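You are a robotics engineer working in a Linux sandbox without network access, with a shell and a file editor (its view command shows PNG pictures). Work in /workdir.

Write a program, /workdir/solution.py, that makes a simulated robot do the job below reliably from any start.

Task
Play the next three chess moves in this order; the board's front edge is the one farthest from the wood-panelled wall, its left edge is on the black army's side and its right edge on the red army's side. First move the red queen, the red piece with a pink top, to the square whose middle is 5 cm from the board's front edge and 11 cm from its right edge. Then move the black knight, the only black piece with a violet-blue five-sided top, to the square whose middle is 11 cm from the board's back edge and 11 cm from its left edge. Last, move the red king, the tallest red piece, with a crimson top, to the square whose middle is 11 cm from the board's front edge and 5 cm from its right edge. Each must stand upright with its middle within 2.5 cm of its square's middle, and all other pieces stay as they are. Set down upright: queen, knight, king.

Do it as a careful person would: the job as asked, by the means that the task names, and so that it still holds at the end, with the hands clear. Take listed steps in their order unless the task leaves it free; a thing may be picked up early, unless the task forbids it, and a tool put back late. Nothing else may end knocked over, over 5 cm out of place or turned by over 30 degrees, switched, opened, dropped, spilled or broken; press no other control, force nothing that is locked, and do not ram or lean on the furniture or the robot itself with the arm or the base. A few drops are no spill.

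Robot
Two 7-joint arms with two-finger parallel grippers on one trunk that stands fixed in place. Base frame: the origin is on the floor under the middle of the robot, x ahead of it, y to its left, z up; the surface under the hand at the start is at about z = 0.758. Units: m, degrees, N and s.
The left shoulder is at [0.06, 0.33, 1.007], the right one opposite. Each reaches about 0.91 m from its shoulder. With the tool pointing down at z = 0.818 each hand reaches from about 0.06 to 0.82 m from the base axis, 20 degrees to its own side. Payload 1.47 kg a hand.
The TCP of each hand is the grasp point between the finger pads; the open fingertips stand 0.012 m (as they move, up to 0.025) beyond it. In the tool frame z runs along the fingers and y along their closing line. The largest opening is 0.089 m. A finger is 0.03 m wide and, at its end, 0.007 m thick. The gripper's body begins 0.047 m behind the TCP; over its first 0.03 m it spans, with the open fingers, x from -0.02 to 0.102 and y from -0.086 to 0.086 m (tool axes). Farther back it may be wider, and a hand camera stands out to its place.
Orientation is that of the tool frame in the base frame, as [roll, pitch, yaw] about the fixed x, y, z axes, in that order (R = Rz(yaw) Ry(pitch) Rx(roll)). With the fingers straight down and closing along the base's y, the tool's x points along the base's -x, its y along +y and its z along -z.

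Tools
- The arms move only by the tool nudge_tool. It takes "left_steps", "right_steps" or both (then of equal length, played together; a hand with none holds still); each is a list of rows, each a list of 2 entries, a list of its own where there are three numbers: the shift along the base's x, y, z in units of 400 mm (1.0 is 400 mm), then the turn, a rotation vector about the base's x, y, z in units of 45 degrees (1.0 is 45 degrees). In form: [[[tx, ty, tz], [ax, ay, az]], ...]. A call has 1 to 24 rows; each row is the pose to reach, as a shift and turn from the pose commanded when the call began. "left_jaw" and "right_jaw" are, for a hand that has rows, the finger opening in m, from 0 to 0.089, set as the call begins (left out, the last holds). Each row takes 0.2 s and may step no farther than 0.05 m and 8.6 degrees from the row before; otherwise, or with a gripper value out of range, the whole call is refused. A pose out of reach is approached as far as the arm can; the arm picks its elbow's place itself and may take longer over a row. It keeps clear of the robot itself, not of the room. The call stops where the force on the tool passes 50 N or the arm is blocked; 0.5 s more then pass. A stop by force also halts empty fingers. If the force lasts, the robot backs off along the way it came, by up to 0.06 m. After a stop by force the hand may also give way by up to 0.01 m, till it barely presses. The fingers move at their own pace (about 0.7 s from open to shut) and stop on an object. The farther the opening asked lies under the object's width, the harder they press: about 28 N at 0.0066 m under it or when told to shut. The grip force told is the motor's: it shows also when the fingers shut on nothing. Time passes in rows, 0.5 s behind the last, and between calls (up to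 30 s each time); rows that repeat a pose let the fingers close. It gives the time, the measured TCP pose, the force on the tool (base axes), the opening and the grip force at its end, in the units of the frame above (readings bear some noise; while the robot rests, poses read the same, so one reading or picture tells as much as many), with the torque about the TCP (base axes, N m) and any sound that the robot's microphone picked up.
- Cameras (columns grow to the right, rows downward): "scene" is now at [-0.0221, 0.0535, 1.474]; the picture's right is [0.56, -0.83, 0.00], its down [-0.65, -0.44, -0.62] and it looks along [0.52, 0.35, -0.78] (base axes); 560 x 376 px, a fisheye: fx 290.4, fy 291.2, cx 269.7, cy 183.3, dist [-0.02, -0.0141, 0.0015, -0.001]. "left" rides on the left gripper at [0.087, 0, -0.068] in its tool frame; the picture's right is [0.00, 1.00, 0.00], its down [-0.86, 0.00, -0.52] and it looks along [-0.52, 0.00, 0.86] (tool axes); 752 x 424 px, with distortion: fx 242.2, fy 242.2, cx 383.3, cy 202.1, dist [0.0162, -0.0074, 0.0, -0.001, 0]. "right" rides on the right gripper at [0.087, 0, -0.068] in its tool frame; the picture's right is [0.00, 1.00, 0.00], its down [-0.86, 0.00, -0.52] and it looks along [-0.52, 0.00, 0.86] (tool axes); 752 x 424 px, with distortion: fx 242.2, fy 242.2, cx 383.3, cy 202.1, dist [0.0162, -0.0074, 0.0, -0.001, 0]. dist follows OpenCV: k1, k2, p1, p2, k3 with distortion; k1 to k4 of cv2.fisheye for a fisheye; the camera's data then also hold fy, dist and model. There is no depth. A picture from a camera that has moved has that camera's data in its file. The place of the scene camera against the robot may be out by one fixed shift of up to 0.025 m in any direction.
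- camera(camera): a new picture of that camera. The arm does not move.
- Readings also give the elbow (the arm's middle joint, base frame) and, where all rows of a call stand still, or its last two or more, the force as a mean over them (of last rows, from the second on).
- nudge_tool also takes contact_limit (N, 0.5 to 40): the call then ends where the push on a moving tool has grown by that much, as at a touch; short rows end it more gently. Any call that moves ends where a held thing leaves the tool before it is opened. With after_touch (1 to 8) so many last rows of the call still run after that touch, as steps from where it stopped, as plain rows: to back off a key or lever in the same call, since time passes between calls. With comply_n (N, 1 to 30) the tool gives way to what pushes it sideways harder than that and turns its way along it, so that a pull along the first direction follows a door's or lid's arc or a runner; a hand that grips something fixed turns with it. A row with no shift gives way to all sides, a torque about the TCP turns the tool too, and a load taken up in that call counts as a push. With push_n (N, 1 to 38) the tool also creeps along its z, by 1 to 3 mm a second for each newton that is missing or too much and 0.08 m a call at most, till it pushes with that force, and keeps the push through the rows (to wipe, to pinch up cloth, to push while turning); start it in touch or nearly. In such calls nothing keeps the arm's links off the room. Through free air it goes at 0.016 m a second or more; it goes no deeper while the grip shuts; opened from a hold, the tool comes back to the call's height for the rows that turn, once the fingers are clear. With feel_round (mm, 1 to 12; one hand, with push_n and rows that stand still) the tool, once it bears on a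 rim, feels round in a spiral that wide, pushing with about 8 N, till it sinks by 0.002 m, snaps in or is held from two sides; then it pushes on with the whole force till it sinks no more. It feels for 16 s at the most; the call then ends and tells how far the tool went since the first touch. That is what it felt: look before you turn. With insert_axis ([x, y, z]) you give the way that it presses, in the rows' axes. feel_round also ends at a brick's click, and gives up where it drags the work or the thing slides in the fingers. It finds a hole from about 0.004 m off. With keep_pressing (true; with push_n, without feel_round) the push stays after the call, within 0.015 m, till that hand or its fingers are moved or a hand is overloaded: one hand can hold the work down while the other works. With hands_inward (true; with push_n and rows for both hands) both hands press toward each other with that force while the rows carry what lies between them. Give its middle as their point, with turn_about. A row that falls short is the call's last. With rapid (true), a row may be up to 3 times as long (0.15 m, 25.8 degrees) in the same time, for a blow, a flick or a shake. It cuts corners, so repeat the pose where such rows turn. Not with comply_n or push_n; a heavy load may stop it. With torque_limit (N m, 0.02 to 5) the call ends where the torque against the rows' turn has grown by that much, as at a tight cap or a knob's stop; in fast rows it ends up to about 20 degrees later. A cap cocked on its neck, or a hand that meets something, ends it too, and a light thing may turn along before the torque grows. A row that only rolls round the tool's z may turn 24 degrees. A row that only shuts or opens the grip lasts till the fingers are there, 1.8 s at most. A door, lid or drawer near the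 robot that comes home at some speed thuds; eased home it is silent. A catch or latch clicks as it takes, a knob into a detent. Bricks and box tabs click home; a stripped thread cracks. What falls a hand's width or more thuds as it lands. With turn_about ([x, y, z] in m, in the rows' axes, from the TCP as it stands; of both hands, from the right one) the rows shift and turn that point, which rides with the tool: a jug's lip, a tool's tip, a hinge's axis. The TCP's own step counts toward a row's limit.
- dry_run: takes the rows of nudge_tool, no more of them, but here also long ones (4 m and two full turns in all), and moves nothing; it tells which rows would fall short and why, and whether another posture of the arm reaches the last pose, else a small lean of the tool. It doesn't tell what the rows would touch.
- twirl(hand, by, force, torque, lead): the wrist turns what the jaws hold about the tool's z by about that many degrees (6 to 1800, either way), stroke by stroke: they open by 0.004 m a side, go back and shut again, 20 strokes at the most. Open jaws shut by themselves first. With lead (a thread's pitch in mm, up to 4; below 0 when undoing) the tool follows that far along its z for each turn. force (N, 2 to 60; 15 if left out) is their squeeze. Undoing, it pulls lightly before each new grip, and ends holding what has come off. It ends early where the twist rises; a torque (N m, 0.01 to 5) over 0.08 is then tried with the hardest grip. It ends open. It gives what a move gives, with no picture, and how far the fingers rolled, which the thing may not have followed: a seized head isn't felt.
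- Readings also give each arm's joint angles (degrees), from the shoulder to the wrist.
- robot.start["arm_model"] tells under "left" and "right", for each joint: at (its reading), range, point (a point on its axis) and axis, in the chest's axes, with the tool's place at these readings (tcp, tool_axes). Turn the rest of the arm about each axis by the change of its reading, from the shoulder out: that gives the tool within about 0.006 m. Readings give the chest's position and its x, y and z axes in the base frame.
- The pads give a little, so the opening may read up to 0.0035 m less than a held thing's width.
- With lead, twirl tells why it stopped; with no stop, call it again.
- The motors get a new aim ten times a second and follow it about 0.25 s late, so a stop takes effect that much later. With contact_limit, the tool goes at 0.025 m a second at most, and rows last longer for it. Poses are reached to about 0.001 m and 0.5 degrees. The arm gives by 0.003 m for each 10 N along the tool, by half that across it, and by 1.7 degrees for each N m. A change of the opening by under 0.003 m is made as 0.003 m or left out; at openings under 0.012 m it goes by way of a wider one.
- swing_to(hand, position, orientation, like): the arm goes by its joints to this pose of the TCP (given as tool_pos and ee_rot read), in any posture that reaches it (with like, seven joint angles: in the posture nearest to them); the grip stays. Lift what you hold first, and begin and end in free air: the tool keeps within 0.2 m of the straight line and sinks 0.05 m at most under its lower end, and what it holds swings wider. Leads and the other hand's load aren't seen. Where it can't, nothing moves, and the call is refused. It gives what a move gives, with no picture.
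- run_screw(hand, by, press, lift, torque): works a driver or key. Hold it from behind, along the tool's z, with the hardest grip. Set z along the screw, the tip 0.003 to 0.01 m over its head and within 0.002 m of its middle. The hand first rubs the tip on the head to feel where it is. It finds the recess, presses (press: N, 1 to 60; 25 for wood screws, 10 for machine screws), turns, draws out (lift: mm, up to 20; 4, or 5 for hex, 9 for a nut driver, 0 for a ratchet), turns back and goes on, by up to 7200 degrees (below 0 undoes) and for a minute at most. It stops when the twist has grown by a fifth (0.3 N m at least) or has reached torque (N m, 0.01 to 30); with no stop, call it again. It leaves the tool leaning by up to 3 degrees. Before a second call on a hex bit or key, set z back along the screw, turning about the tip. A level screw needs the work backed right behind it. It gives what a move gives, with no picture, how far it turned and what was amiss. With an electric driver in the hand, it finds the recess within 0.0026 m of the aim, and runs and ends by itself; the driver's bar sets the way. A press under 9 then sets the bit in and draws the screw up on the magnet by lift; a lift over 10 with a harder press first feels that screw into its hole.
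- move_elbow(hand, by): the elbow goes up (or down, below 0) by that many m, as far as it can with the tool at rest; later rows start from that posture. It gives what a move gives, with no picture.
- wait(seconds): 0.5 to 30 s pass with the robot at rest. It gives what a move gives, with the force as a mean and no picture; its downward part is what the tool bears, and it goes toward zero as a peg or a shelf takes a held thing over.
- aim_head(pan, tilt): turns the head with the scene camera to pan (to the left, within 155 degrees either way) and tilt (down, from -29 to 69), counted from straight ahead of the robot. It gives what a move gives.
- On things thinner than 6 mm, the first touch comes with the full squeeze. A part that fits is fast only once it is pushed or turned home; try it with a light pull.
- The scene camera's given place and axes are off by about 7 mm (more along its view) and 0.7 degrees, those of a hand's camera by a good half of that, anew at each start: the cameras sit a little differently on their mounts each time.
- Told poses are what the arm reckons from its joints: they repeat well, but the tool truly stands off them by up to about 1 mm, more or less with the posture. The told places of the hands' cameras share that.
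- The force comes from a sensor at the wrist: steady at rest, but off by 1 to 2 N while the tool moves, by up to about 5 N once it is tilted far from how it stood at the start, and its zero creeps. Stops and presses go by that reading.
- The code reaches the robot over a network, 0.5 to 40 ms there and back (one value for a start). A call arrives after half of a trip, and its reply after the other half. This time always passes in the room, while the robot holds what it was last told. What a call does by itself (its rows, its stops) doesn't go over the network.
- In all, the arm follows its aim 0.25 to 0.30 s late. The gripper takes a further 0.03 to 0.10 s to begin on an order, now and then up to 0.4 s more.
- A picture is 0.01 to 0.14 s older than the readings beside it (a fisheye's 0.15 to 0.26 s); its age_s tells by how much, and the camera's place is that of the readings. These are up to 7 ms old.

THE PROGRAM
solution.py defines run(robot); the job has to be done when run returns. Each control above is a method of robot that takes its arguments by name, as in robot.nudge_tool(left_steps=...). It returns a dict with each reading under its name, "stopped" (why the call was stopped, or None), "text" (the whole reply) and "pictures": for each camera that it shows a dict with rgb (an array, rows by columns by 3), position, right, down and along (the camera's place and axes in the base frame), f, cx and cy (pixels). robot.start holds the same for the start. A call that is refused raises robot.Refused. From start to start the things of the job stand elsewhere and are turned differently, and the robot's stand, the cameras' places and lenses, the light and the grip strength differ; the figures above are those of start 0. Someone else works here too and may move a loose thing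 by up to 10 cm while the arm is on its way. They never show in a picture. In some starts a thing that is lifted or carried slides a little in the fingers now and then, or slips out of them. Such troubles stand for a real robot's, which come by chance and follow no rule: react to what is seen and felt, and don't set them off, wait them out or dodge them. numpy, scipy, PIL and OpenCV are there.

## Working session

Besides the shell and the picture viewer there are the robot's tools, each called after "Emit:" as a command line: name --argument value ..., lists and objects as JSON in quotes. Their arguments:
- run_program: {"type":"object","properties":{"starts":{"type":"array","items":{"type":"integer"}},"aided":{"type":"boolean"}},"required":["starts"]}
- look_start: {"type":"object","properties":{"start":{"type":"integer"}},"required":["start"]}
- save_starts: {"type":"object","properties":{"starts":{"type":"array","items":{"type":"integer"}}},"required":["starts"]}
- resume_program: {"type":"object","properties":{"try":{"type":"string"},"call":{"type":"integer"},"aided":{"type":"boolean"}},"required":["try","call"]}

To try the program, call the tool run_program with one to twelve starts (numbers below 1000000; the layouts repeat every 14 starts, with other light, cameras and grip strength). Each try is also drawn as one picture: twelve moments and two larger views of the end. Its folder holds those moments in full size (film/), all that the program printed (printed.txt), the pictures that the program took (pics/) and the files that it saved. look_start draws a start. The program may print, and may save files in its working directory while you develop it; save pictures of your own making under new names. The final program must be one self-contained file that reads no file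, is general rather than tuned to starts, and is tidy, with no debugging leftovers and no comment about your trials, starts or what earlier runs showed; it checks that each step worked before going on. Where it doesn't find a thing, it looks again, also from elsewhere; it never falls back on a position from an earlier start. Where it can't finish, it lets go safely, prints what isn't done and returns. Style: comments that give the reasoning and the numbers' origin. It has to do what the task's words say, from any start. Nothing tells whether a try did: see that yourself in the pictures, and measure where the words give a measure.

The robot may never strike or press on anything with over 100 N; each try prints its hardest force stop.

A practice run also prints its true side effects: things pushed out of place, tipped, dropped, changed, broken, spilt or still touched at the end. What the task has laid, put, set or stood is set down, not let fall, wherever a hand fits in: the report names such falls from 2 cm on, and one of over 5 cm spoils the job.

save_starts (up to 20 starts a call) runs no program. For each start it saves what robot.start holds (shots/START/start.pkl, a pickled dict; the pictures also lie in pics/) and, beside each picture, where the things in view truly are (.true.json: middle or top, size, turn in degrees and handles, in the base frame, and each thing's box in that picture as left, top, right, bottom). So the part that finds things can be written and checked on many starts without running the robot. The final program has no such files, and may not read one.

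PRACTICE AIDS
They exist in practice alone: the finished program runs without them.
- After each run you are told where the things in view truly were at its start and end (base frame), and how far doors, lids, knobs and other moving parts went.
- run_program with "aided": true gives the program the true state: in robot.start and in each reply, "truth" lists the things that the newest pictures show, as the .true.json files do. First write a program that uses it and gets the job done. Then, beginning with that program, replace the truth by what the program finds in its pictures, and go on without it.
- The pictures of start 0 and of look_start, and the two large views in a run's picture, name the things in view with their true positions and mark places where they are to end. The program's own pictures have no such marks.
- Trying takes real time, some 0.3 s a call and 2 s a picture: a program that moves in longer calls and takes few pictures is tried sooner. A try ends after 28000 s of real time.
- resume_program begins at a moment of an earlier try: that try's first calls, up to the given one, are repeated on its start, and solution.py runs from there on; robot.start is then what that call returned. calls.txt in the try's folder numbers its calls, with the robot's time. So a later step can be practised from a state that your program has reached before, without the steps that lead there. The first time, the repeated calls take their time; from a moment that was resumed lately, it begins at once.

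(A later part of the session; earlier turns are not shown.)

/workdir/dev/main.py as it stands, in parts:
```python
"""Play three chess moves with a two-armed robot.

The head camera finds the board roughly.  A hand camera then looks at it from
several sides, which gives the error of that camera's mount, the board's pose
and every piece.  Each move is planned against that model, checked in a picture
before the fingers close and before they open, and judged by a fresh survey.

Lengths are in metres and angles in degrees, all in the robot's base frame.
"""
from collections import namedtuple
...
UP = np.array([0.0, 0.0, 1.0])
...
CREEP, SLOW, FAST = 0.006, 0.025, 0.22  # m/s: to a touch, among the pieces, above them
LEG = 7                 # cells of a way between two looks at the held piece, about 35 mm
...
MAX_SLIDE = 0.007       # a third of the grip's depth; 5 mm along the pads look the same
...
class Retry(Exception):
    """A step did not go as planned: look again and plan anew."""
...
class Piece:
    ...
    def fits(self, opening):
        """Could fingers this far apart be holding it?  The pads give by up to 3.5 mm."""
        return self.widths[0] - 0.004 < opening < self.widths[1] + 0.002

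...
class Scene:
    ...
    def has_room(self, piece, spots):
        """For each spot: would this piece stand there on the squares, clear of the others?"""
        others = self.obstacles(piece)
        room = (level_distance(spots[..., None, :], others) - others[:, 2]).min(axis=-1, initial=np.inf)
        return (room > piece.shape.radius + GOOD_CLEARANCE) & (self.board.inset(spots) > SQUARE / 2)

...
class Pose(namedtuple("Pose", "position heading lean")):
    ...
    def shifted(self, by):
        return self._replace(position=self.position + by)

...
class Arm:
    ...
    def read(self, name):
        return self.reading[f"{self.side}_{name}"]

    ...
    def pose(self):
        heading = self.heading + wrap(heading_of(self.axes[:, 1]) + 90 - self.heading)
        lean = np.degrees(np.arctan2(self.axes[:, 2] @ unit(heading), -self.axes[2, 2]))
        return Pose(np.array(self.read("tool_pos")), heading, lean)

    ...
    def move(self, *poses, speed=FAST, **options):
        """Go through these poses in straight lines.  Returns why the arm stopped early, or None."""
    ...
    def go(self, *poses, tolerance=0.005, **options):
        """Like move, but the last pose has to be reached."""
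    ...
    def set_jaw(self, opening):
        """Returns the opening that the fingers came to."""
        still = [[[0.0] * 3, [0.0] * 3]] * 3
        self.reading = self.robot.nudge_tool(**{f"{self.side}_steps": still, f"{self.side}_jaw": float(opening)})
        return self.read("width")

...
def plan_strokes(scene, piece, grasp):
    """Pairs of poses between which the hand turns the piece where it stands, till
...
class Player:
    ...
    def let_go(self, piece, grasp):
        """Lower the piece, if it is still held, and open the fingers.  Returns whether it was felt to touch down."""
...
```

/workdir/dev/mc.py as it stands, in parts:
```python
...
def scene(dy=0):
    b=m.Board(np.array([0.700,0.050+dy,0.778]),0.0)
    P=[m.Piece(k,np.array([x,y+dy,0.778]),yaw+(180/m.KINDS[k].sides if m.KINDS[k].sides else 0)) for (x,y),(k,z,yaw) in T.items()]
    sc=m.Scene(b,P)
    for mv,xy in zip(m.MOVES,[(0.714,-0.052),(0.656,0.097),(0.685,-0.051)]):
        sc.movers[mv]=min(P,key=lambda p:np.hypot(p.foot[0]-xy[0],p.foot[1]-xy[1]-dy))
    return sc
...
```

```bash
cd /workdir && sed -n 330,720p dev/main.py
```

```text
            axis, sign = {"back": (0, 1), "front": (0, -1), "left": (1, 1), "right": (1, -1)}[edge]
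            wanted[axis] = sign * (BOARD_HALF[axis] - distance)
        files = (np.arange(8) - 3.5) * SQUARE
        ranks = files + np.sign(files) * HINGE_GAP / 2
        return self.to_world([line[np.abs(line - at).argmin()] for line, at in zip((files, ranks), wanted)])


def chequer_signal(view):
    """Per pixel: +1 on a cream square, -1 on a red one, 0 on anything else."""
    hue, saturation, value = view.hsv.transpose(2, 0, 1)
    cream = (saturation < 0.38) & (value > 0.42) & ((hue < 75) | (saturation < 0.08))
    red = (np.abs(wrap(hue - 5)) < 13) & (saturation > 0.38) & (saturation < 0.78) & (value > 0.22)
    return cream.astype(np.float32) - red


def fit_board(views, near, heading):
    """The board whose 8 x 8 squares best match the views, or None.  The front
    left square is cream, which rules out a fit that is off by one rank."""
    cell = 0.002
    offsets = np.arange(-110, 111) * cell
    grid = np.stack(np.meshgrid(offsets, offsets, indexing="ij"), axis=-1)
    ground = near + np.dstack([grid, np.zeros(grid.shape[:2])])
    signal = np.mean([view.sample(chequer_signal(view), ground) for view in views], axis=0)

    def pattern(points, angle):
        back, left = points @ unit(angle)[:2], points @ unit(angle + 90)[:2]
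        left = np.sign(left) * np.maximum(np.abs(left) - HINGE_GAP / 2, 0)
        waves = -np.sin(np.pi * back / SQUARE) * np.sin(np.pi * left / SQUARE)
        return np.where(np.maximum(np.abs(back), np.abs(left)) < 4 * SQUARE, waves, 0).astype(np.float32)

    reach = 70      # cells: the squares, turned any way, nearly fit
    window = grid[110 - reach:111 + reach, 110 - reach:111 + reach]
    best = (-np.inf,)
    for angle in heading + np.arange(-24, 25, 3):
        _, score, _, (column, row) = cv2.minMaxLoc(cv2.matchTemplate(signal, pattern(window, angle), cv2.TM_CCORR))
        best = max(best, (score, offsets[row + reach], offsets[column + reach], angle))
    scale = np.array([0.001, 0.001, 0.5])       # a like effect per unit of each unknown
    fit = minimize(lambda x: -np.sum(signal * pattern(grid - x[:2] * scale[:2], x[2] * scale[2]), dtype=float),
                   best[1:] / scale, method="Nelder-Mead",
                   options={"initial_simplex": best[1:] / scale + 2 * np.eye(4, 3), "xatol": 0.1, "fatol": 0.1})
    # A bare board would score (2 / pi)^2 per cell; the pieces hide up to half of it.
    if -fit.fun < 0.3 * (2 / np.pi * 8 * SQUARE / cell) ** 2:
        return None
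    x, y, angle = fit.x * scale
    return Board(near + [x, y, 0], angle)


@dataclass(eq=False)
class Piece:
    kind: str
    foot: np.ndarray        # the middle of its underside
    corner: float           # the heading of one of its top's corners
    seen_in: list = field(default_factory=list)     # the views that show its whole top
    tints: list = field(default_factory=list)       # (redness, weight) of points on its side

    @property
    def shape(self):
        return KINDS[self.kind]

    @property
    def top(self):
        return self.foot + UP * self.shape.height

    @property
    def redness(self):
        """Near 0.1 for a black piece and 0.8 for a red one, less so in a crowd."""
        tints, weights = np.array(self.tints + [(UNDECIDED, 0.01)]).T
        return np.average(tints, weights=weights)

    def stands_at(self, other, tolerance=SAME_PLACE):
        return self.kind == other.kind and level_distance(self.foot, other.foot) < tolerance

    @property
    def widths(self):
        """Across its flats (with an odd number, from one to a corner) and across its corners."""
        to_flat = self.shape.radius * np.cos(np.pi / self.shape.sides)
        return to_flat + (self.shape.radius if self.shape.sides % 2 else to_flat), 2 * self.shape.radius

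    def fits(self, opening):
        """Could fingers this far apart be holding it?  The pads give by up to 3.5 mm."""
        return self.widths[0] - 0.004 < opening < self.widths[1] + 0.002

    def off_flats(self, heading):
        """The least turn of the piece after which a hand with this heading closes on a flat."""
        sides = self.shape.sides
        return wrap(heading + 90 - self.corner - 180 / sides, (180 if sides % 2 else 360) / sides)

    def slack(self, heading):
        """How much wider it is for a hand with this heading than across its flats."""
        corners = np.radians(self.corner - heading + np.linspace(0, 360, self.shape.sides + 1))
        return self.shape.radius * np.ptp(np.sin(corners)) - self.widths[0]


def columns_of(pieces):
    """The upright cylinders (x, y, radius, top's height) that enclose these pieces."""
    return np.reshape([[*piece.foot[:2], piece.shape.radius, piece.top[2]] for piece in pieces], (-1, 4))


def standing_pieces(view, level, board=None):
    """The pieces whose whole, level top this view shows, on the board or beside it."""
    pieces = []
    for blob in view.blobs:
        options = []
        for support in (level, level - BOARD_THICKNESS) if board else (level,):
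            outline = view.standing_top(blob, support)
            if outline and (board is None or np.isclose(board.surface(outline.centre), support)):
                options.append(outline)
        if options:
            best = min(options, key=lambda outline: abs(outline.size - 1))
            pieces.append(Piece(blob.kind, best.centre - UP * KINDS[blob.kind].height, best.corner, [view]))
    return pieces


def merge_sightings(views, level, board=None):
    """The pieces of all views, each once, with the tints of their sides."""
    groups = []
    for view in views:
        for piece in standing_pieces(view, level, board):
            for group in groups:
                if piece.stands_at(group[0]):
                    group.append(piece)
                    break
            else:
                groups.append([piece])
    pieces = []
    for group in groups:
        sides = max(group[0].shape.sides, 1)
        corner = np.angle(sum(np.exp(1j * sides * np.radians(p.corner)) for p in group)) / sides
        pieces.append(Piece(group[0].kind, np.median([p.foot for p in group], axis=0),
                            np.degrees(corner), [p.seen_in[0] for p in group]))
    for view in views:
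        squares = view.rgb[chequer_signal(view) < 0].astype(float)
        red = np.median(squares[:, 0] - squares[:, 1]) if len(squares) else np.inf
        for piece in pieces:
            if view in piece.seen_in:
                piece.tints += side_tints(piece, view, columns_of([p for p in pieces if p is not piece]), red)
    return pieces


def hidden(points, eye, columns):
    """For each point: does one of the columns stand between it and the eye?"""
    sight = eye - points
    steps = np.linspace(0.002, 0.06, 15)[:, None, None]     # rises to above any piece
    along = points + steps * sight / sight[:, 2:]
    inside = level_distance(along[:, :, None], columns) < columns[:, 2] + 0.001
    return np.any(inside & (along[:, :, None, 2] < columns[:, 3] + 0.001), axis=(0, 2))


def side_tints(piece, view, others, red):
    """(redness, weight) for the visible points of the piece's side.  Redness is
    red less green, over that of the red squares.  The sides are glossy and mirror
    the board most when seen from straight above, so slanting views weigh more."""
    toward = heading_of(view.position - piece.foot)
    side = np.array([piece.foot + 0.008 * unit(toward + turn) + UP * piece.shape.height * share
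                     for turn in (-25, 0, 25) for share in (0.2, 0.35, 0.5, 0.65, 0.8)])
    top, rim = view.project([piece.top, piece.top + piece.shape.radius * unit(toward)])
    clear = np.linalg.norm(view.project(side) - top, axis=1) > np.linalg.norm(rim - top) + 2    # 2 pixels of blur
    colours = view.sample(view.rgb, side)[clear & ~hidden(side, view.position, others)].astype(float)
    slant = level_distance(view.position, piece.top) / (view.position[2] - piece.top[2])
    return [((r - g) / red, min(slant, 1.0) ** 2) for r, g, _ in colours if r > 0]


@dataclass
class Scene:
    board: Board
    pieces: list
    movers: dict = field(default_factory=dict)      # by move: its piece, if seen standing
    namesakes: dict = field(default_factory=dict)   # by move: the other pieces with such a top

    def recognise(self, move, earlier):
        """Pick out the move's piece.  At first it is the one of its kind that
        looks most like its army and stands most to that army's side.  A black
        piece amid red squares mirrors them, so from then on it is the one that
        does not stand where its namesakes stood."""
        def likeness(piece):
            leftward = (piece.foot - self.board.middle) @ unit(self.board.heading + 90) / BOARD_HALF[1]
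            return (piece.redness - UNDECIDED - 0.2 * leftward) * (1 if move.army == "red" else -1)

        alike = [piece for piece in self.pieces if piece.kind == move.kind and len(piece.seen_in) > 1]
        known = earlier.namesakes[move] if earlier else []
        left = [piece for piece in alike if not any(piece.stands_at(other) for other in known)]
        best = max(left, key=likeness, default=None)
        self.namesakes[move] = known
        if best and (likeness(best) > 0 or 0 < len(known) == len(alike) - 1):
            self.movers[move] = best
            self.namesakes[move] = [piece for piece in alike if piece is not best]

    def obstacles(self, but):
        return columns_of([piece for piece in self.pieces if piece is not but])

    def has_room(self, piece, spots):
        """For each spot: would this piece stand there on the squares, clear of the others?"""
        others = self.obstacles(piece)
        room = (level_distance(spots[..., None, :], others) - others[:, 2]).min(axis=-1, initial=np.inf)
        return (room > piece.shape.radius + GOOD_CLEARANCE) & (self.board.inset(spots) > SQUARE / 2)

    def free_spots(self, piece, around, within):
        """Places on the board that have room for this piece, the nearest first."""
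        steps = np.arange(-30, 31) * max(within / 30, 0.002)
        spots = np.array([[around[0] + x, around[1] + y, self.board.level]
                          for x in steps for y in steps if np.hypot(x, y) <= within])
        spots = spots[self.has_room(piece, spots)]
        return spots[level_distance(spots, around).argsort()]


def read_scene(views, level, earlier):
    """The board and its pieces from calibrated views, or None."""
    if earlier:
        near, heading = earlier.board.middle, earlier.board.heading
    else:
        pieces = merge_sightings(views, level)
        red = [piece.foot for piece in pieces if piece.redness > UNDECIDED]
        black = [piece.foot for piece in pieces if piece.redness < UNDECIDED]
        if min(len(red), len(black)) < 3:
            return None
        # The black army is on the left, so for a player at the front edge the
        # back lies a right angle clockwise of the way from red to black.
        red, black = np.median(red, axis=0), np.median(black, axis=0)
        near, heading = (red + black) / 2, heading_of(black - red) - 90
    board = fit_board(views, np.r_[near[:2], level], heading)
    if board is None:
        return None
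    scene = Scene(board, merge_sightings(views, level, board))
    for move in MOVES:
        scene.recognise(move, earlier)
    return scene


# ------------------------------------------------------------------- motion

class Pose(namedtuple("Pose", "position heading lean")):
    """A tool pose whose closing line is level.  heading: of the tool's x, the
    camera's side; lean: of the fingers from straight down toward that side."""

    @property
    def axes(self):
        return Rotation.from_euler("ZY", [self.heading, -self.lean], degrees=True).as_matrix() @ np.diag([1, -1, -1])

    def shifted(self, by):
        return self._replace(position=self.position + by)

    def at_height(self, z):
        return self._replace(position=np.r_[self.position[:2], z])

    def turned(self, by, about):
        """Turned about the vertical through this point."""
        position = about + Rotation.from_euler("z", by, degrees=True).apply(self.position - about)
        return Pose(position, self.heading + by, self.lean)


class Arm:
    """One arm with its gripper and camera."""

    def __init__(self, robot, side):
        self.robot, self.side = robot, side
        self.reading = robot.start
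        self.mount_error = None     # of the camera, once calibrated
        self.glare = 0.0
        model = robot.start["arm_model"][side]
        self.shoulder = np.add(robot.start["chest position"], model["point"][0])
        # Headings are counted without wrapping, from the turn on which the last
        # joint is at mid-range with the camera ahead, so that it never meets its stop.
        self.heading = heading_of(self.axes[:, 0])
        self.heading -= 360 * round((self.heading - model["at"][6] * model["axis"][6][2]) / 360)

    def read(self, name):
        return self.reading[f"{self.side}_{name}"]

    @property
    def axes(self):
        return Rotation.from_euler("xyz", self.read("ee_rot"), degrees=True).as_matrix()

    @property
    def pose(self):
        heading = self.heading + wrap(heading_of(self.axes[:, 1]) + 90 - self.heading)
        lean = np.degrees(np.arctan2(self.axes[:, 2] @ unit(heading), -self.axes[2, 2]))
        return Pose(np.array(self.read("tool_pos")), heading, lean)

    def outward(self, point):
        return heading_of(point - self.shoulder)

    def reaches(self, pose):
        """The wrist lies WRIST_BEHIND the TCP and WRIST_ASIDE of the tool's axis, toward the shoulder."""
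        fingers = pose.axes[:, 2]
        stretch = pose.position - WRIST_BEHIND * fingers - self.shoulder
        along = stretch @ fingers
        return np.hypot(along, np.linalg.norm(stretch - along * fingers) - WRIST_ASIDE) < WRIST_REACH

    def _steps(self, poses, speed):
        """(position, axes, heading) for each row from the present pose through these."""
        last, steps = self.pose, []
        twist = Rotation.from_matrix(last.axes.T @ self.axes).as_rotvec()     # what Pose cannot express
        for pose in poses:
            turn = np.hypot(pose.heading - last.heading, pose.lean - last.lean) + np.degrees(np.linalg.norm(twist))
            # The speed also holds for the gripper's far end, 0.1 m from the tool's axis.
            shift = max(np.linalg.norm(pose.position - last.position), 0.1 * np.radians(turn))
            count = int(np.ceil(max(shift / speed / ROW_TIME, turn / ROW_TURN, 1) - 0.01))
            for share in np.arange(1, count + 1) / count:
                step = Pose(*(a + share * (b - a) for a, b in zip(last, pose)))
                steps.append((step.position, step.axes @ Rotation.from_rotvec((1 - share) * twist).as_matrix(),
                              step.heading))
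            last, twist = pose, np.zeros(3)
        return steps

    def move(self, *poses, speed=FAST, **options):
        """Go through these poses in straight lines.  Returns why the arm stopped early, or None."""
        steps = self._steps(poses, speed)
        steps += steps[-1:] * 2     # the arm lags; it is at rest for the next reading
        origin, axes = self.pose.position, self.axes
        while steps:
            rows = []
            for position, turned, _ in steps[:MAX_ROWS]:
                turn = Rotation.from_matrix(turned @ axes.T).as_rotvec(degrees=True)
                if np.linalg.norm(turn) > 100:      # beyond, rotation vectors stretch the steps past the limit
                    break
                rows.append([((position - origin) / 0.4).tolist(), (turn / 45).tolist()])
            self.reading = self.robot.nudge_tool(**{f"{self.side}_steps": rows}, **options)
            origin, axes, self.heading = steps[len(rows) - 1]
            steps = steps[len(rows):]
            if self.reading["stopped"]:
                self.heading = self.pose.heading
                return self.reading["stopped"]
        return None

    def go(self, *poses, tolerance=0.005, **options):
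        """Like move, but the last pose has to be reached."""
        for path in (poses, poses[-1:], poses[-1:]):
            stopped = self.move(*path, **options)
            if stopped:
                raise Retry(f"the {self.side} arm was stopped: {stopped}")
            if np.linalg.norm(self.pose.position - poses[-1].position) < tolerance:
                return
        raise Retry(f"the {self.side} arm did not reach its pose")

    def set_jaw(self, opening):
        """Returns the opening that the fingers came to."""
        still = [[[0.0] * 3, [0.0] * 3]] * 3
        self.reading = self.robot.nudge_tool(**{f"{self.side}_steps": still, f"{self.side}_jaw": float(opening)})
        return self.read("width")

    def look(self):
        view = View(self.robot.camera(camera=self.side)["pictures"][self.side])
        if self.mount_error is not None:
            view.correct(self.mount_error)
        return view

    def aimed_at(self, point, turn, lean, distance):
        """The pose from which the camera sees the point at this distance, leaning more if out of reach."""
        for more in range(0, 31, 5):
            pose = Pose(point, self.outward(point) + turn * (1 - more / 60), lean + more)
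            pose = pose.shifted(-pose.axes @ (distance * AIMING_RAY + CAMERA_IN_TOOL))
            if self.reaches(pose):
                return pose
        return None

    @property
    def parking(self):
        """Out to its own side, clear of the board and the other arm.  Any nearer
        and the upper arm stands upright, where the shoulder is apt to wind itself up."""
        return Pose(self.shoulder + [0.56, 0.3 * self.shoulder[1], 0.045], 0.0, 0.0)

    def unwind(self):
        """Park with the elbow on top and the turning joints at mid-range.  Start well above the pieces."""
        pose = self.parking
        try:
            self.reading = self.robot.swing_to(hand=self.side, position=pose.position.tolist(),
                                               orientation=[180.0, 0.0, 0.0], like=PLAIN_POSTURE)
            self.heading = 0.0
        except self.robot.Refused:
            self.go(pose, tolerance=0.02)

    def raise_elbow(self):
        """The elbow drifts sideways over many moves, till a joint meets its stop."""
        self.reading = self.robot.move_elbow(hand=self.side, by=0.2)


# ----------------------------------------------------------------- planning

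def finger_points(narrowest, widest):
    """Points round the space that both fingers sweep between these openings, about 5 mm apart (tool axes)."""
    rim = [(x, share) for x in np.linspace(-1, 1, 7) for share in np.linspace(0, 1, 4)
           if abs(x) == 1 or share in (0, 1)]
    return np.array([[x * FINGER_HALF_WIDTH, side * ((1 - share) * narrowest / 2 + share * (widest / 2 + thickness)),
                      FINGERTIP - back] for back, thickness in FINGER_PROFILE for x, share in rim for side in (-1, 1)])


def gap(beside, above):
    """The distance to an upright prism from the distances to its side and its top."""
    return np.where((beside > 0) & (above > 0), np.hypot(beside, above), np.maximum(beside, above))
```

```bash
cd /workdir && sed -n 720,1100p dev/main.py; cat dev/mk.sh
```

```text
def clearance(points, places, columns, board):
    """For each place: how near these points, shifted to there, come to the columns or the board."""
    least = np.full(len(places), 0.02)      # farther is of no interest
    points = points[points[:, 2] + places[:, 2].min() < board.level + TALLEST + 0.02]
    span = np.hypot(points[:, 0], points[:, 1]).max() + 0.02
    for column in columns:
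        near = level_distance(places, column) < span + column[2]
        shifted = places[near, None] + points
        gaps = gap(level_distance(shifted, column) - column[2], shifted[..., 2] - column[3])
        least[near] = np.minimum(least[near], gaps.min(axis=1))
    if points[:, 2].min() + places[:, 2].min() < board.level + GOOD_CLEARANCE:
        shifted = places[:, None] + points
        least = np.minimum(least, gap(-board.inset(shifted), shifted[..., 2] - board.level).min(axis=1))
    return least


Grasp = namedtuple("Grasp", "cost arm pick place opening")


def plan_grasps(arm, scene, piece, goal):
    """Ways for this arm to take the piece and to set it down at the goal, the best first.

    The hand keeps its orientation on the way, so the piece stays upright.  It
    comes and goes vertically, so the fingers are nowhere nearer to another
    piece than at the two ends."""
    obstacles = scene.obstacles(piece)
    opening = piece.widths[1] + 2 * JAW_PLAY
    fingers = finger_points(piece.widths[0], opening)
    depths, offsets = (grid.ravel() for grid in np.meshgrid(GRIP_DEPTHS, GRIP_OFFSETS))
    grasps = []
    for heading in arm.outward((piece.foot + goal) / 2) + np.arange(-100, 101, 4):
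        leans = 0
        for lean in range(0, 36, 5):
            pose = Pose(piece.top, heading, lean)
            # depth: of the fingertips' middle under the top; offset: of that middle from the piece's axis
            picks = piece.top - FINGERTIP * pose.axes[:, 2] - np.outer(depths, UP) + np.outer(offsets, unit(heading))
            ends = np.vstack([picks, picks + goal - piece.foot])
            far = pose.shifted(-FINGERTIP * pose.axes[:, 2] + 0.01 * unit(arm.outward(piece.foot)))
            if not all(arm.reaches(far.shifted(across + UP * z))
                       for across in (np.zeros(3), goal - piece.foot) for z in (-0.03, 0.05)):
                continue
            room = clearance(fingers @ pose.axes.T, ends, obstacles, scene.board).reshape(2, -1).min(axis=0)
            # The pads' middle, half the depth up from the tips, should meet the piece's axis.
            off_pad = np.abs(offsets - depths / 2 * np.tan(np.radians(lean)))
            # Each term is about 1 where it begins to matter.
            cost = ((np.maximum(GOOD_CLEARANCE - room, 0) / 0.001) ** 2 - room / 0.01
                    + ((max(GRIP_DEPTHS) - depths) / 0.006) ** 2 + (off_pad / 0.006) ** 2
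                    + (lean / 20) ** 2 + (piece.slack(heading) / 0.004) ** 2
                    + ((heading - arm.outward(goal)) / 120) ** 2)
            cost[room < MIN_CLEARANCE] = np.inf
            best = cost.argmin()
            if np.isfinite(cost[best]):
                pick = pose._replace(position=picks[best])
                grasps.append(Grasp(cost[best], arm, pick, pick.shifted(goal - piece.foot), opening))
            leans += 1
            if leans == 2:
                break
    return sorted(grasps, key=lambda grasp: grasp.cost)


def plan_strokes(scene, piece, grasp):
    """Pairs of poses between which the hand turns the piece where it stands, till
    its flats face the pads.  Held by two corners, it could snap round on the way
    and drop before the fingers have closed up.  The less room, the more strokes."""
    if piece.slack(grasp.pick.heading) < MAX_SLACK:
        return []
    turn = piece.off_flats(grasp.pick.heading)
    fingers = finger_points(piece.widths[0], grasp.opening)
    for count, needed in ((1, 0.004), (2, 0.003), (3, 0.0025), (4, MIN_CLEARANCE)):
        stroke = [grasp.pick.turned(share * turn / count, piece.foot) for share in (-0.5, 0.5)]
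        room = min(clearance(fingers @ pose.axes.T, pose.position[None], scene.obstacles(piece), scene.board)[0]
                   for pose in stroke)
        if room > needed:
            return [stroke] * count
    return []


def plan_carry(scene, piece, grasp):
    """The poses from above the piece's place to above its goal.

    A piece that slips from low down stays on its feet and harms no other, so
    it is led round the others as low as there is room for it."""
    pick, board = grasp.pick, scene.board
    rim = [piece.foot + piece.shape.radius * unit(angle) for angle in range(0, 360, 30)]
    points = np.vstack([finger_points(*piece.widths) @ pick.axes.T, rim - pick.position])
    cell = 0.003
    travel = (grasp.place.position - pick.position)[:2]
    axes = [np.arange(np.floor(min(end, 0) / cell) - 20, np.ceil(max(end, 0) / cell) + 21) * cell for end in travel]
    grid = np.stack(np.meshgrid(*axes, indexing="ij"), axis=-1).reshape(-1, 2)
    first, last = (np.linalg.norm(grid - end, axis=1).argmin() for end in (np.zeros(2), travel))
    links = cKDTree(grid).query_pairs(2.3 * cell, output_type="ndarray")      # 16 directions
    lengths = np.linalg.norm(grid[links[:, 0]] - grid[links[:, 1]], axis=1)
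    for lift in LIFTS:
        height = pick.position[2] - piece.foot[2] + board.level + lift
        places = np.c_[grid + pick.position[:2], np.full(len(grid), height)]
        room = clearance(points, places, scene.obstacles(piece), board)
        # Near the two ends the room is what it is; in between it has to be good.
        needed = np.minimum(GOOD_CLEARANCE, np.min([
            room[end] - 0.001 + 0.1 * np.linalg.norm(grid - grid[end], axis=1) for end in (first, last)], axis=0))
        free = (room >= needed)[links].all(axis=1)
        toll = 1 + (np.maximum(2.5 * GOOD_CLEARANCE - room, 0) / 0.003) ** 2
        graph = coo_matrix(((lengths * toll[links].mean(axis=1))[free], links[free].T), shape=(len(grid),) * 2)
        cost, previous = dijkstra(graph, directed=False, indices=first, return_predecessors=True)
        if np.isfinite(cost[last]):
            way = [last]
            while way[-1] != first:
                way.append(previous[way[-1]])
            way = [pick._replace(position=places[index]) for index in way[::-1]]
            return way[:-1] + [grasp.place.at_height(height)]
    return None


# ------------------------------------------------------------------ playing

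class Player:
    def __init__(self, robot):
        self.robot = robot
        self.arms = [Arm(robot, side) for side in ("left", "right")]
        self.arm = None         # the one that is over the board
        self.middle = None      # of the board, at the height of the pawns' tops
        self.level = TABLE_GUESS + BOARD_THICKNESS
        self.scene = None
        self.aims = {}          # by move that was played: how far from its square's middle it was meant to land
        self.failed = []        # grasps that came to nothing
        self.bystanders = []    # the pieces that have to stay, as first seen

    @property
    def hover_height(self):
        return self.level + TALLEST + HOVER + FINGERTIP

    def use(self, arm):
        """Get the fingers out from among the pieces, and make way for this arm (None: for no arm)."""
        if self.arm and self.arm.pose.position[2] < self.hover_height - 0.005:
            self.arm.go(self.arm.pose.at_height(self.hover_height), speed=2 * SLOW)
        if self.arm not in (None, arm):
            self.arm.go(self.arm.parking, tolerance=0.02)
        self.arm = arm

    # Looking

    def find_board(self):
        """Roughly: with the head camera, turning it, else with the hand cameras."""
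        for pan, tilt in ((0, 45), (35, 45), (-35, 45), (0, 62), (70, 45), (-70, 45)):
            self.robot.aim_head(pan=pan, tilt=tilt)
            self.robot.wait(seconds=0.5)    # its pictures are up to 0.26 s old
            self.middle = find_pawn_cluster(View(self.robot.camera(camera="scene")["pictures"]["scene"]))
            if self.middle is not None:
                return
        for arm in self.arms:
            self.use(arm)
            for turn in (0, 40, -40):
                arm.go(arm.parking._replace(heading=turn, lean=35))
                self.middle = find_pawn_cluster(arm.look())
                if self.middle is not None:
                    return
        raise GiveUp("the board is not in view")

    def survey(self, arm, aside):
        """Renew the scene from several views, all turned by aside.  Returns whether they show the board."""
        self.use(arm)
        arm.set_jaw(FULL_OPENING)
        views = []
        for turn, lean, distance in SURVEY:
            pose = arm.aimed_at(self.middle, turn + aside, lean, distance)
            if pose:
                arm.go(pose.at_height(max(pose.position[2], self.hover_height)), tolerance=0.03)
                views.append(arm.look())
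        arm.raise_elbow()
        fit = len(views) > 2 and calibrate(views)
        scene = fit and read_scene(views, fit[1], self.scene)
        if not scene:
            middle = find_pawn_cluster(views[0]) if views else None     # the first view is the widest
            self.middle = self.middle if middle is None else middle
            return False
        arm.glare = np.mean([view.glare() for view in views])
        arm.mount_error, self.level = fit
        self.bystanders = self.bystanders or [piece for piece in scene.pieces
                                              if piece not in scene.movers.values() and len(piece.seen_in) > 2]
        self.scene, self.middle = scene, scene.board.middle + UP * KINDS["pawn"].height
        return True

    def next_move(self):
        """The first move that a fresh survey does not show as done, or None.  If its
        piece is not found, the other hand looks, and then both look from other sides."""
        missing = "the board"
        arms = sorted(self.arms, key=lambda arm: (arm is not self.arm, level_distance(arm.shoulder, self.middle)))
        for arm, aside in zip(2 * arms, (0, 0, 30, -30)):      # half the angle between the views
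            if self.survey(arm, aside):
                move = next((move for move in MOVES if not self.is_done(move)), None)
                if move is None or move in self.scene.movers:
                    return move
                missing = f"the {move.army} {move.kind}"
        raise GiveUp(f"{missing} is not to be seen standing")

    def confirm(self, piece, way):
        """Check in a close picture that the piece still stands where it stood and
        that no other has come near its way.  Returns the small level shift by which
        this picture, taken from where the hand works, places it."""
        view = self.arm.look()
        top = view.top_near(piece.kind, piece.top, SAME_PLACE)
        if top is None:
            raise Retry(f"the {piece.kind} is not where it was")
        shift = top.centre - piece.top
        for other in standing_pieces(view, self.level, self.scene.board):
            other.foot -= shift
            near = min(level_distance(other.foot, pose.position) for pose in way) < FINGERS_SWEEP
            if near and not any(other.stands_at(known) for known in self.scene.pieces):
                raise Retry(f"a {other.kind} has been moved")
        return shift

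    def slide(self, piece, held_at):
        """How far the piece's top has slid down from its place in the hand (counted
        from the TCP).  The camera sees it aslant, so as it sinks it seems to come
        nearer.  Below 0, it has slid along the pads, away from the camera."""
        if not piece.fits(self.arm.read("width")):
            raise Retry(f"the {piece.kind} has slipped out")
        view, pose = self.arm.look(), self.arm.pose
        top = view.top_near(piece.kind, pose.position + held_at, 0.03, least=0.3)
        if top is None:     # in deep shadow, say; the fingers still feel it
            return None
        sight = view.position - top.centre
        nearer = (top.centre - pose.position - held_at) @ unit(pose.heading)
        return min(nearer * sight[2] / (sight @ unit(pose.heading)), max(GRIP_DEPTHS))

    # Moving a piece

    def plan(self, piece, spots):
        """The grasp and the way for the first of these spots that the piece can be
        brought to, or None.  About four are tried, spread over the list."""
        def cost(grasp):
            repeats = sum(grasp.arm is failed.arm and abs(grasp.pick.heading - failed.pick.heading) < 20
                          and level_distance(grasp.pick.position, failed.pick.position) < 0.015
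                          for failed in self.failed)
            # Changing hands is some trouble; a camera that burns out pale tops (a fifth of its picture) is more.
            return grasp.cost + 0.5 * (grasp.arm is not self.arm) + 30 * grasp.arm.glare + 2 * repeats

        for spot in spots[::max(len(spots) // 4, 1)]:
            grasps = [grasp for arm in self.arms for grasp in plan_grasps(arm, self.scene, piece, spot)]
            for grasp in sorted(grasps, key=cost)[:6]:
                way = plan_carry(self.scene, piece, grasp)
                if way:
                    return grasp, way
        return None

    def transfer(self, piece, grasp, way):
        """Take the piece, lead it along the way and set it down.  Returns False if
        that has to wait for a survey, which calibrates this hand's camera."""
        arm = grasp.arm
        self.use(arm)
        if arm.mount_error is None:
            return False
        self.failed.append(grasp)       # till it has worked
        arm.set_jaw(grasp.opening)
        arm.go(grasp.pick.at_height(self.hover_height), tolerance=0.001)
        shift = self.confirm(piece, way)
        pick = grasp.pick.shifted(shift)
        arm.go(pick.at_height(self.hover_height), pick, speed=SLOW, contact_limit=TOUCH, tolerance=0.0015)
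        held_at = piece.top + self.confirm(piece, way) - pick.position
        # The shift holds for the piece and its neighbours, not for the goal.
        way = [pose.shifted(shift * share) for pose, share in zip(way, np.linspace(1, 0, len(way)))]
        try:
            for begin, end in plan_strokes(self.scene, piece, grasp):
                arm.go(begin.shifted(shift), speed=SLOW)
                self.grip(piece)
                arm.go(end.shifted(shift), speed=SLOW)
                arm.set_jaw(grasp.opening)
            arm.go(pick, speed=SLOW)
            self.grip(piece)
            slide = 0.0
            for leg in [way[:1]] + [way[start:start + LEG] for start in range(1, len(way), LEG)]:
                if abs(slide) > MAX_SLIDE and self.scene.has_room(piece, arm.pose.position + held_at):
                    raise Retry(f"the {piece.kind} has slid too far to be carried on")
                # The hand rises by as much as the piece has sunk, or that would drag.
                arm.go(*[pose.shifted(UP * max(slide, 0)) for pose in leg], speed=SLOW, tolerance=0.002)
                slide = self.slide(piece, held_at) or slide
        finally:
            landed = self.let_go(piece, grasp)
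        if not landed:
            raise Retry(f"the {piece.kind} was not felt to touch down")
        self.failed.pop()
        return True

    def grip(self, piece):
        if not piece.fits(self.arm.set_jaw(0)):
            raise Retry(f"the fingers did not close on the {piece.kind}")

    def let_go(self, piece, grasp):
        """Lower the piece, if it is still held, and open the fingers.  Returns whether it was felt to touch down."""
        arm = grasp.arm
        surface = self.scene.board.surface(arm.pose.position + piece.foot - grasp.pick.position)
        # It should land as far under the TCP as it stood; 6 mm more allow for a slide upward.
        lowest = arm.pose.at_height(surface + grasp.pick.position[2] - piece.foot[2] - 0.006)
        landed = piece.fits(arm.read("width")) and arm.move(lowest, speed=CREEP, contact_limit=TOUCH)
        landed = landed and piece.fits(arm.read("width"))       # a loss of the piece stops the arm too
        arm.set_jaw(grasp.opening)
        return landed

    def play(self, move):
        """Make this move or, if there is no room for it, try to make some."""
        scene, piece = self.scene, self.scene.movers[move]
        goal = scene.board.square(move.edges)
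        # If the square's middle is taken, the piece goes as near to it as there is room.
        plan = self.plan(piece, scene.free_spots(piece, goal, ALLOWED_MISS - GOOD_CLEARANCE))
        if plan is None:
            self.make_room(move, (piece.foot, goal))
        elif self.transfer(piece, *plan):
            grasp, _ = plan
            self.aims[move] = level_distance(piece.foot + grasp.place.position - grasp.pick.position, goal)

    def make_room(self, move, ends):
        """Put a piece aside that stands at an end of this move.  Only one that is still to move may be touched."""
        scene = self.scene
        for later in MOVES[MOVES.index(move) + 1:]:
            piece = scene.movers.get(later)
            if piece and min(level_distance(piece.foot, end) for end in ends) < FINGERS_SWEEP:
                keep_free = [*ends, *(scene.board.square(other.edges) for other in MOVES)]
                spots = [spot for spot in scene.free_spots(piece, piece.foot, 4 * SQUARE)
                         if min(level_distance(spot, point) for point in keep_free) > FINGERS_SWEEP]
                plan = self.plan(piece, spots)
                if plan:
                    self.transfer(piece, *plan)
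                    return
        raise Retry(f"there is no room to move the {move.army} {move.kind}")

    def is_done(self, move):
        """Was its piece set down, and does the last survey show it upright on its square?"""
        piece = self.scene and self.scene.movers.get(move)
        if not piece or move not in self.aims:
            return False
        miss = level_distance(piece.foot, self.scene.board.square(move.edges))
        return miss < min(self.aims[move] + CLOSE_ENOUGH, ALLOWED_MISS - MIN_CLEARANCE)

    def play_all(self):
        for arm in self.arms:
            arm.unwind()
        self.find_board()
        for _ in range(ROUNDS):
            try:
                move = self.next_move()
                if move is None:
                    return
                self.play(move)
            except (Retry, self.robot.Refused) as reason:
                print(f"Looking again: {reason}.")
        raise GiveUp("too many attempts")

    def report(self):
        """Print what the last survey does not show as done."""
        for move in MOVES:
            print(f"The {move.army} {move.kind}'s move is {'done' if self.is_done(move) else 'NOT done'}.")
        for piece in self.bystanders:
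            if not any(piece.stands_at(other) for other in self.scene.pieces):
                print(f"The {piece.kind} that stood at {piece.foot.round(3)} is no longer seen there.")


def run(robot):
    player = Player(robot)
    # However the play ends, the fingers are open by then; the hand still has to clear the board.
    for step in (player.play_all, lambda: player.use(None)):
        try:
            step()
        except (GiveUp, Retry, robot.Refused) as reason:
            print(f"Giving up: {reason}.")
    player.report()
#!/bin/bash
cd /workdir; cat dev/main.py dev/tail.py | sed "s/^FAULTS = None/FAULTS = ${1:-None}/" > solution.py
```

```bash
cd /workdir && cp dev/main.py dev/main_v18.py && python - <<'EOF'
s=open('dev/main.py').read()
old=s[s.index('"""Play three'):s.index('Lengths are in metres')]
new='''"""Play three chess moves with a two-armed robot.

The head camera finds the board roughly.  A hand camera then looks at it from
several sides, which gives the error of that camera's mount, the board's pose
and every piece.  Each move is planned against that model and checked in a
picture before the fingers close.  The piece is led low over the board, watched
on the way and set down by touch; a fresh survey then judges the move.

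'''
s=s.replace(old,new)
s=s.replace('''        """How far the piece's top has slid down from its place in the hand (counted
        from the TCP).  The camera sees it aslant, so as it sinks it seems to come
        nearer.  Below 0, it has slid along the pads, away from the camera."""''',
'''        """How far the piece's top has slid down from its place in the hand (counted from
        the TCP), or None.  The camera sees it aslant, so as it sinks it seems to come
        nearer.  Below 0, it has slid along the pads, away from the camera."""''')
old=s[s.index('        # The shift holds for the piece and its neighbours'):s.index('    def let_go(')]
new='''        # The shift holds for the piece and its neighbours, not for the goal.
        way = [pose.shifted(shift * share) for pose, share in zip(way, np.linspace(1, 0, len(way)))]
        try:
            for begin, end in plan_strokes(self.scene, piece, grasp):
                self.grip(piece, begin.shifted(shift))
                arm.go(end.shifted(shift), speed=SLOW)
                arm.set_jaw(grasp.opening)
            self.grip(piece, pick)
            self.carry(piece, way, held_at)
        finally:
            landed = self.let_go(piece, grasp)
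        if not landed:
            raise Retry(f"the {piece.kind} was not felt to touch down")
        self.failed.pop()
        return True

    def grip(self, piece, pose):
        """Shut the fingers on the piece in this pose."""
        self.arm.go(pose, speed=SLOW)
        if not piece.fits(self.arm.set_jaw(0)):
            raise Retry(f"the fingers did not close on the {piece.kind}")

    def carry(self, piece, way, held_at):
        """Lift the piece and lead it along the way, with a look at it after each leg."""
        arm, slide = self.arm, 0.0
        for leg in [way[:1]] + [way[start:start + LEG] for start in range(1, len(way), LEG)]:
            if abs(slide) > MAX_SLIDE and self.scene.has_room(piece, arm.pose.position + held_at):
                raise Retry(f"the {piece.kind} has slid too far to be carried on")
            # The hand rises by as much as the piece has sunk, or that would drag.
            arm.go(*[pose.shifted(UP * max(slide, 0)) for pose in leg], speed=SLOW, tolerance=0.002)
            slide = self.slide(piece, held_at) or slide

'''
s=s.replace(old,new)
open('dev/main.py','w').write(s)
EOF
diff dev/main_v18.py dev/main.py; cat dev/tail.py
```

```text
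5,6c5,7
< and every piece.  Each move is planned against that model, checked in a picture
< before the fingers close and before they open, and judged by a fresh survey.
---
> and every piece.  Each move is planned against that model and checked in a
> picture before the fingers close.  The piece is led low over the board, watched
> on the way and set down by touch; a fresh survey then judges the move.
932,933c933,934
<         """How far the piece's top has slid down from its place in the hand (counted
<         from the TCP).  The camera sees it aslant, so as it sinks it seems to come
---
>         """How far the piece's top has slid down from its place in the hand (counted from
>         the TCP), or None.  The camera sees it aslant, so as it sinks it seems to come
983,984c984
<                 arm.go(begin.shifted(shift), speed=SLOW)
<                 self.grip(piece)
---
>                 self.grip(piece, begin.shifted(shift))
987,995c987,988
<             arm.go(pick, speed=SLOW)
<             self.grip(piece)
<             slide = 0.0
<             for leg in [way[:1]] + [way[start:start + LEG] for start in range(1, len(way), LEG)]:
<                 if abs(slide) > MAX_SLIDE and self.scene.has_room(piece, arm.pose.position + held_at):
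<                     raise Retry(f"the {piece.kind} has slid too far to be carried on")
<                 # The hand rises by as much as the piece has sunk, or that would drag.
<                 arm.go(*[pose.shifted(UP * max(slide, 0)) for pose in leg], speed=SLOW, tolerance=0.002)
<                 slide = self.slide(piece, held_at) or slide
---
>             self.grip(piece, pick)
>             self.carry(piece, way, held_at)
1003c996,998
<     def grip(self, piece):
---
>     def grip(self, piece, pose):
>         """Shut the fingers on the piece in this pose."""
>         self.arm.go(pose, speed=SLOW)
1005a1001,1010
> 
>     def carry(self, piece, way, held_at):
>         """Lift the piece and lead it along the way, with a look at it after each leg."""
>         arm, slide = self.arm, 0.0
>         for leg in [way[:1]] + [way[start:start + LEG] for start in range(1, len(way), LEG)]:
>             if abs(slide) > MAX_SLIDE and self.scene.has_room(piece, arm.pose.position + held_at):
>                 raise Retry(f"the {piece.kind} has slid too far to be carried on")
>             # The hand rises by as much as the piece has sunk, or that would drag.
>             arm.go(*[pose.shifted(UP * max(slide, 0)) for pose in leg], speed=SLOW, tolerance=0.002)
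>             slide = self.slide(piece, held_at) or slide


# ---- development only
import pickle as _pickle
_LOG = []
FAULTS = None
def _r(a): return ','.join('%.0f' % (x * 1000) for x in a)
_transfer, _survey, _sag, _letgo = Player.transfer, Player.survey, Player.slide, Player.let_go
_F = dict(kind=None, legs=0)
def transfer(self, piece, g, way):
    if g.arm.mount_error is not None and _F["kind"] in ("moved", "blocked") and piece.kind == _F["piece"]:
        kind, _F["kind"] = _F["kind"], None
        rng = _F["rng"]; sc = self.scene
        victim = piece if kind == "moved" else sc.movers[MOVES[1]]
        while True:
            f = victim.foot + rng.uniform(0.02, 0.1) * unit(rng.uniform(0, 360)) if kind == "moved" else sc.board.square(MOVES[0].edges) + rng.uniform(-.003, .003, 3)
            o = sc.obstacles(victim)
            if (level_distance(f, o) - o[:, 2]).min() - victim.shape.radius > 0.005 and abs(sc.board.inset(f)) > 0.014:
                f[2] = sc.board.surface(f)
                arms, self.arms = self.arms, [g.arm]
                p = self.plan(victim, [f]); self.arms = arms
                if p: break
        print("FAULT", kind, victim.kind, "to", _r(f), end=" ")
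        _transfer(self, victim, *p); self.use(self.arm); print()
        if kind == "blocked": raise Retry("(injected)")
    if g.arm.mount_error is not None:
        print(piece.kind, _r(piece.foot), g.arm.side[0], "h%.0f l%.0f up%.0f x%d" % (g.pick.heading, g.pick.lean, (way[0].position[2] - g.pick.position[2]) * 1000, len(plan_strokes(self.scene, piece, g))), end=" ")
    _F["legs"] = 0; _F["opening"] = g.opening
    return _transfer(self, piece, g, way)
def survey(self, arm, aside):
    p = self
    if not _survey(self, arm, aside): print(" S failed", arm.side, aside); return False
    print(" S", p.arm.side[0], len(p.scene.pieces), [m in p.scene.movers and round(1000 * level_distance(p.scene.movers[m].foot, p.scene.board.square(m.edges))) for m in MOVES])
    return True
def sag(self, piece, held_at):
    _F["legs"] += 1
    if _F["kind"] == "drop" and piece.kind == _F["piece"] and _F["legs"] == _F["leg"]:
        _F["kind"] = None; print("FAULT drop", end=" ")
        self.arm.set_jaw(_F["opening"]); self.arm.set_jaw(0)
    if _F["kind"] == "lose" and piece.kind == _F["piece"] and _F["legs"] == _F["leg"]:
        _F["kind"] = None; print("FAULT lose", end=" "); a = self.arm
        a.move(a.pose.shifted(0.015 * UP + 0.004 * unit(_F["rng"].uniform(0, 360))), speed=SLOW, **{a.side + "_jaw": float(_F["opening"])}); a.set_jaw(0)
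    if _F["kind"] == "slide" and piece.kind == _F["piece"] and _F["legs"] == 1:
        _F["kind"] = None; print("FAULT slide", end=" "); a = self.arm; p = a.pose
        a.move(p.shifted(-0.03 * UP), speed=CREEP, contact_limit=TOUCH); a.set_jaw(_F["opening"]); a.move(a.pose.shifted(0.008 * UP), speed=SLOW); a.set_jaw(0); a.move(p, speed=SLOW)
    s = _sag(self, piece, held_at); print("|%.1f %.0f" % (self.arm.read("width") * 1000, (s or -0.099) * 1000), end=""); return s
def let_go(self, piece, g):
    out = _letgo(self, piece, g); print("|down %.1f" % ((g.arm.pose.position - g.place.position)[2] * 1000), bool(out), end=""); return out
Player.transfer, Player.survey, Player.slide, Player.let_go = transfer, survey, sag, let_go
_grip = Player.grip
def grip(self, piece):
    _grip(self, piece); print("g%.1f" % (self.arm.read("width") * 1000), end=" ")
Player.grip = grip
_run = run
class _Rec:
    def __init__(s, robot): s._r = robot; s.start = robot.start; s.Refused = robot.Refused
    def __getattr__(s, name):
        def call(**kw):
            out = getattr(s._r, name)(**kw)
            d = {k: v for k, v in dict(out).items() if k != "pictures"}
            d["pictures"] = {k: dict(v) for k, v in out["pictures"].items()}
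            _LOG.append((name, kw, d))
            return out
        return call
def run(robot):
    if FAULTS:
        rng = np.random.default_rng(int(np.asarray(robot.start["pictures"]["scene"]["rgb"], int).sum()))
        _F.update(kind=str(rng.choice(FAULTS)), piece=str(rng.choice(["queen", "knight", "king"])), rng=rng, leg=int(rng.integers(1, 3)))
        if _F["kind"] == "blocked": _F["piece"] = "queen"
    try:
        _run(_Rec(robot))
    finally:
        _pickle.dump(_LOG, open("log.pkl", "wb"))
```

```bash
cd /workdir && sed -i 's/^def grip(self, piece):/def grip(self, piece, pose):/; s/_grip(self, piece); print/_grip(self, piece, pose); print/' dev/tail.py && dev/mk.sh && python -c "import ast;ast.parse(open('solution.py').read())" && python -m pyflakes dev/main.py 2>/dev/null
```

```text
(no output)
```

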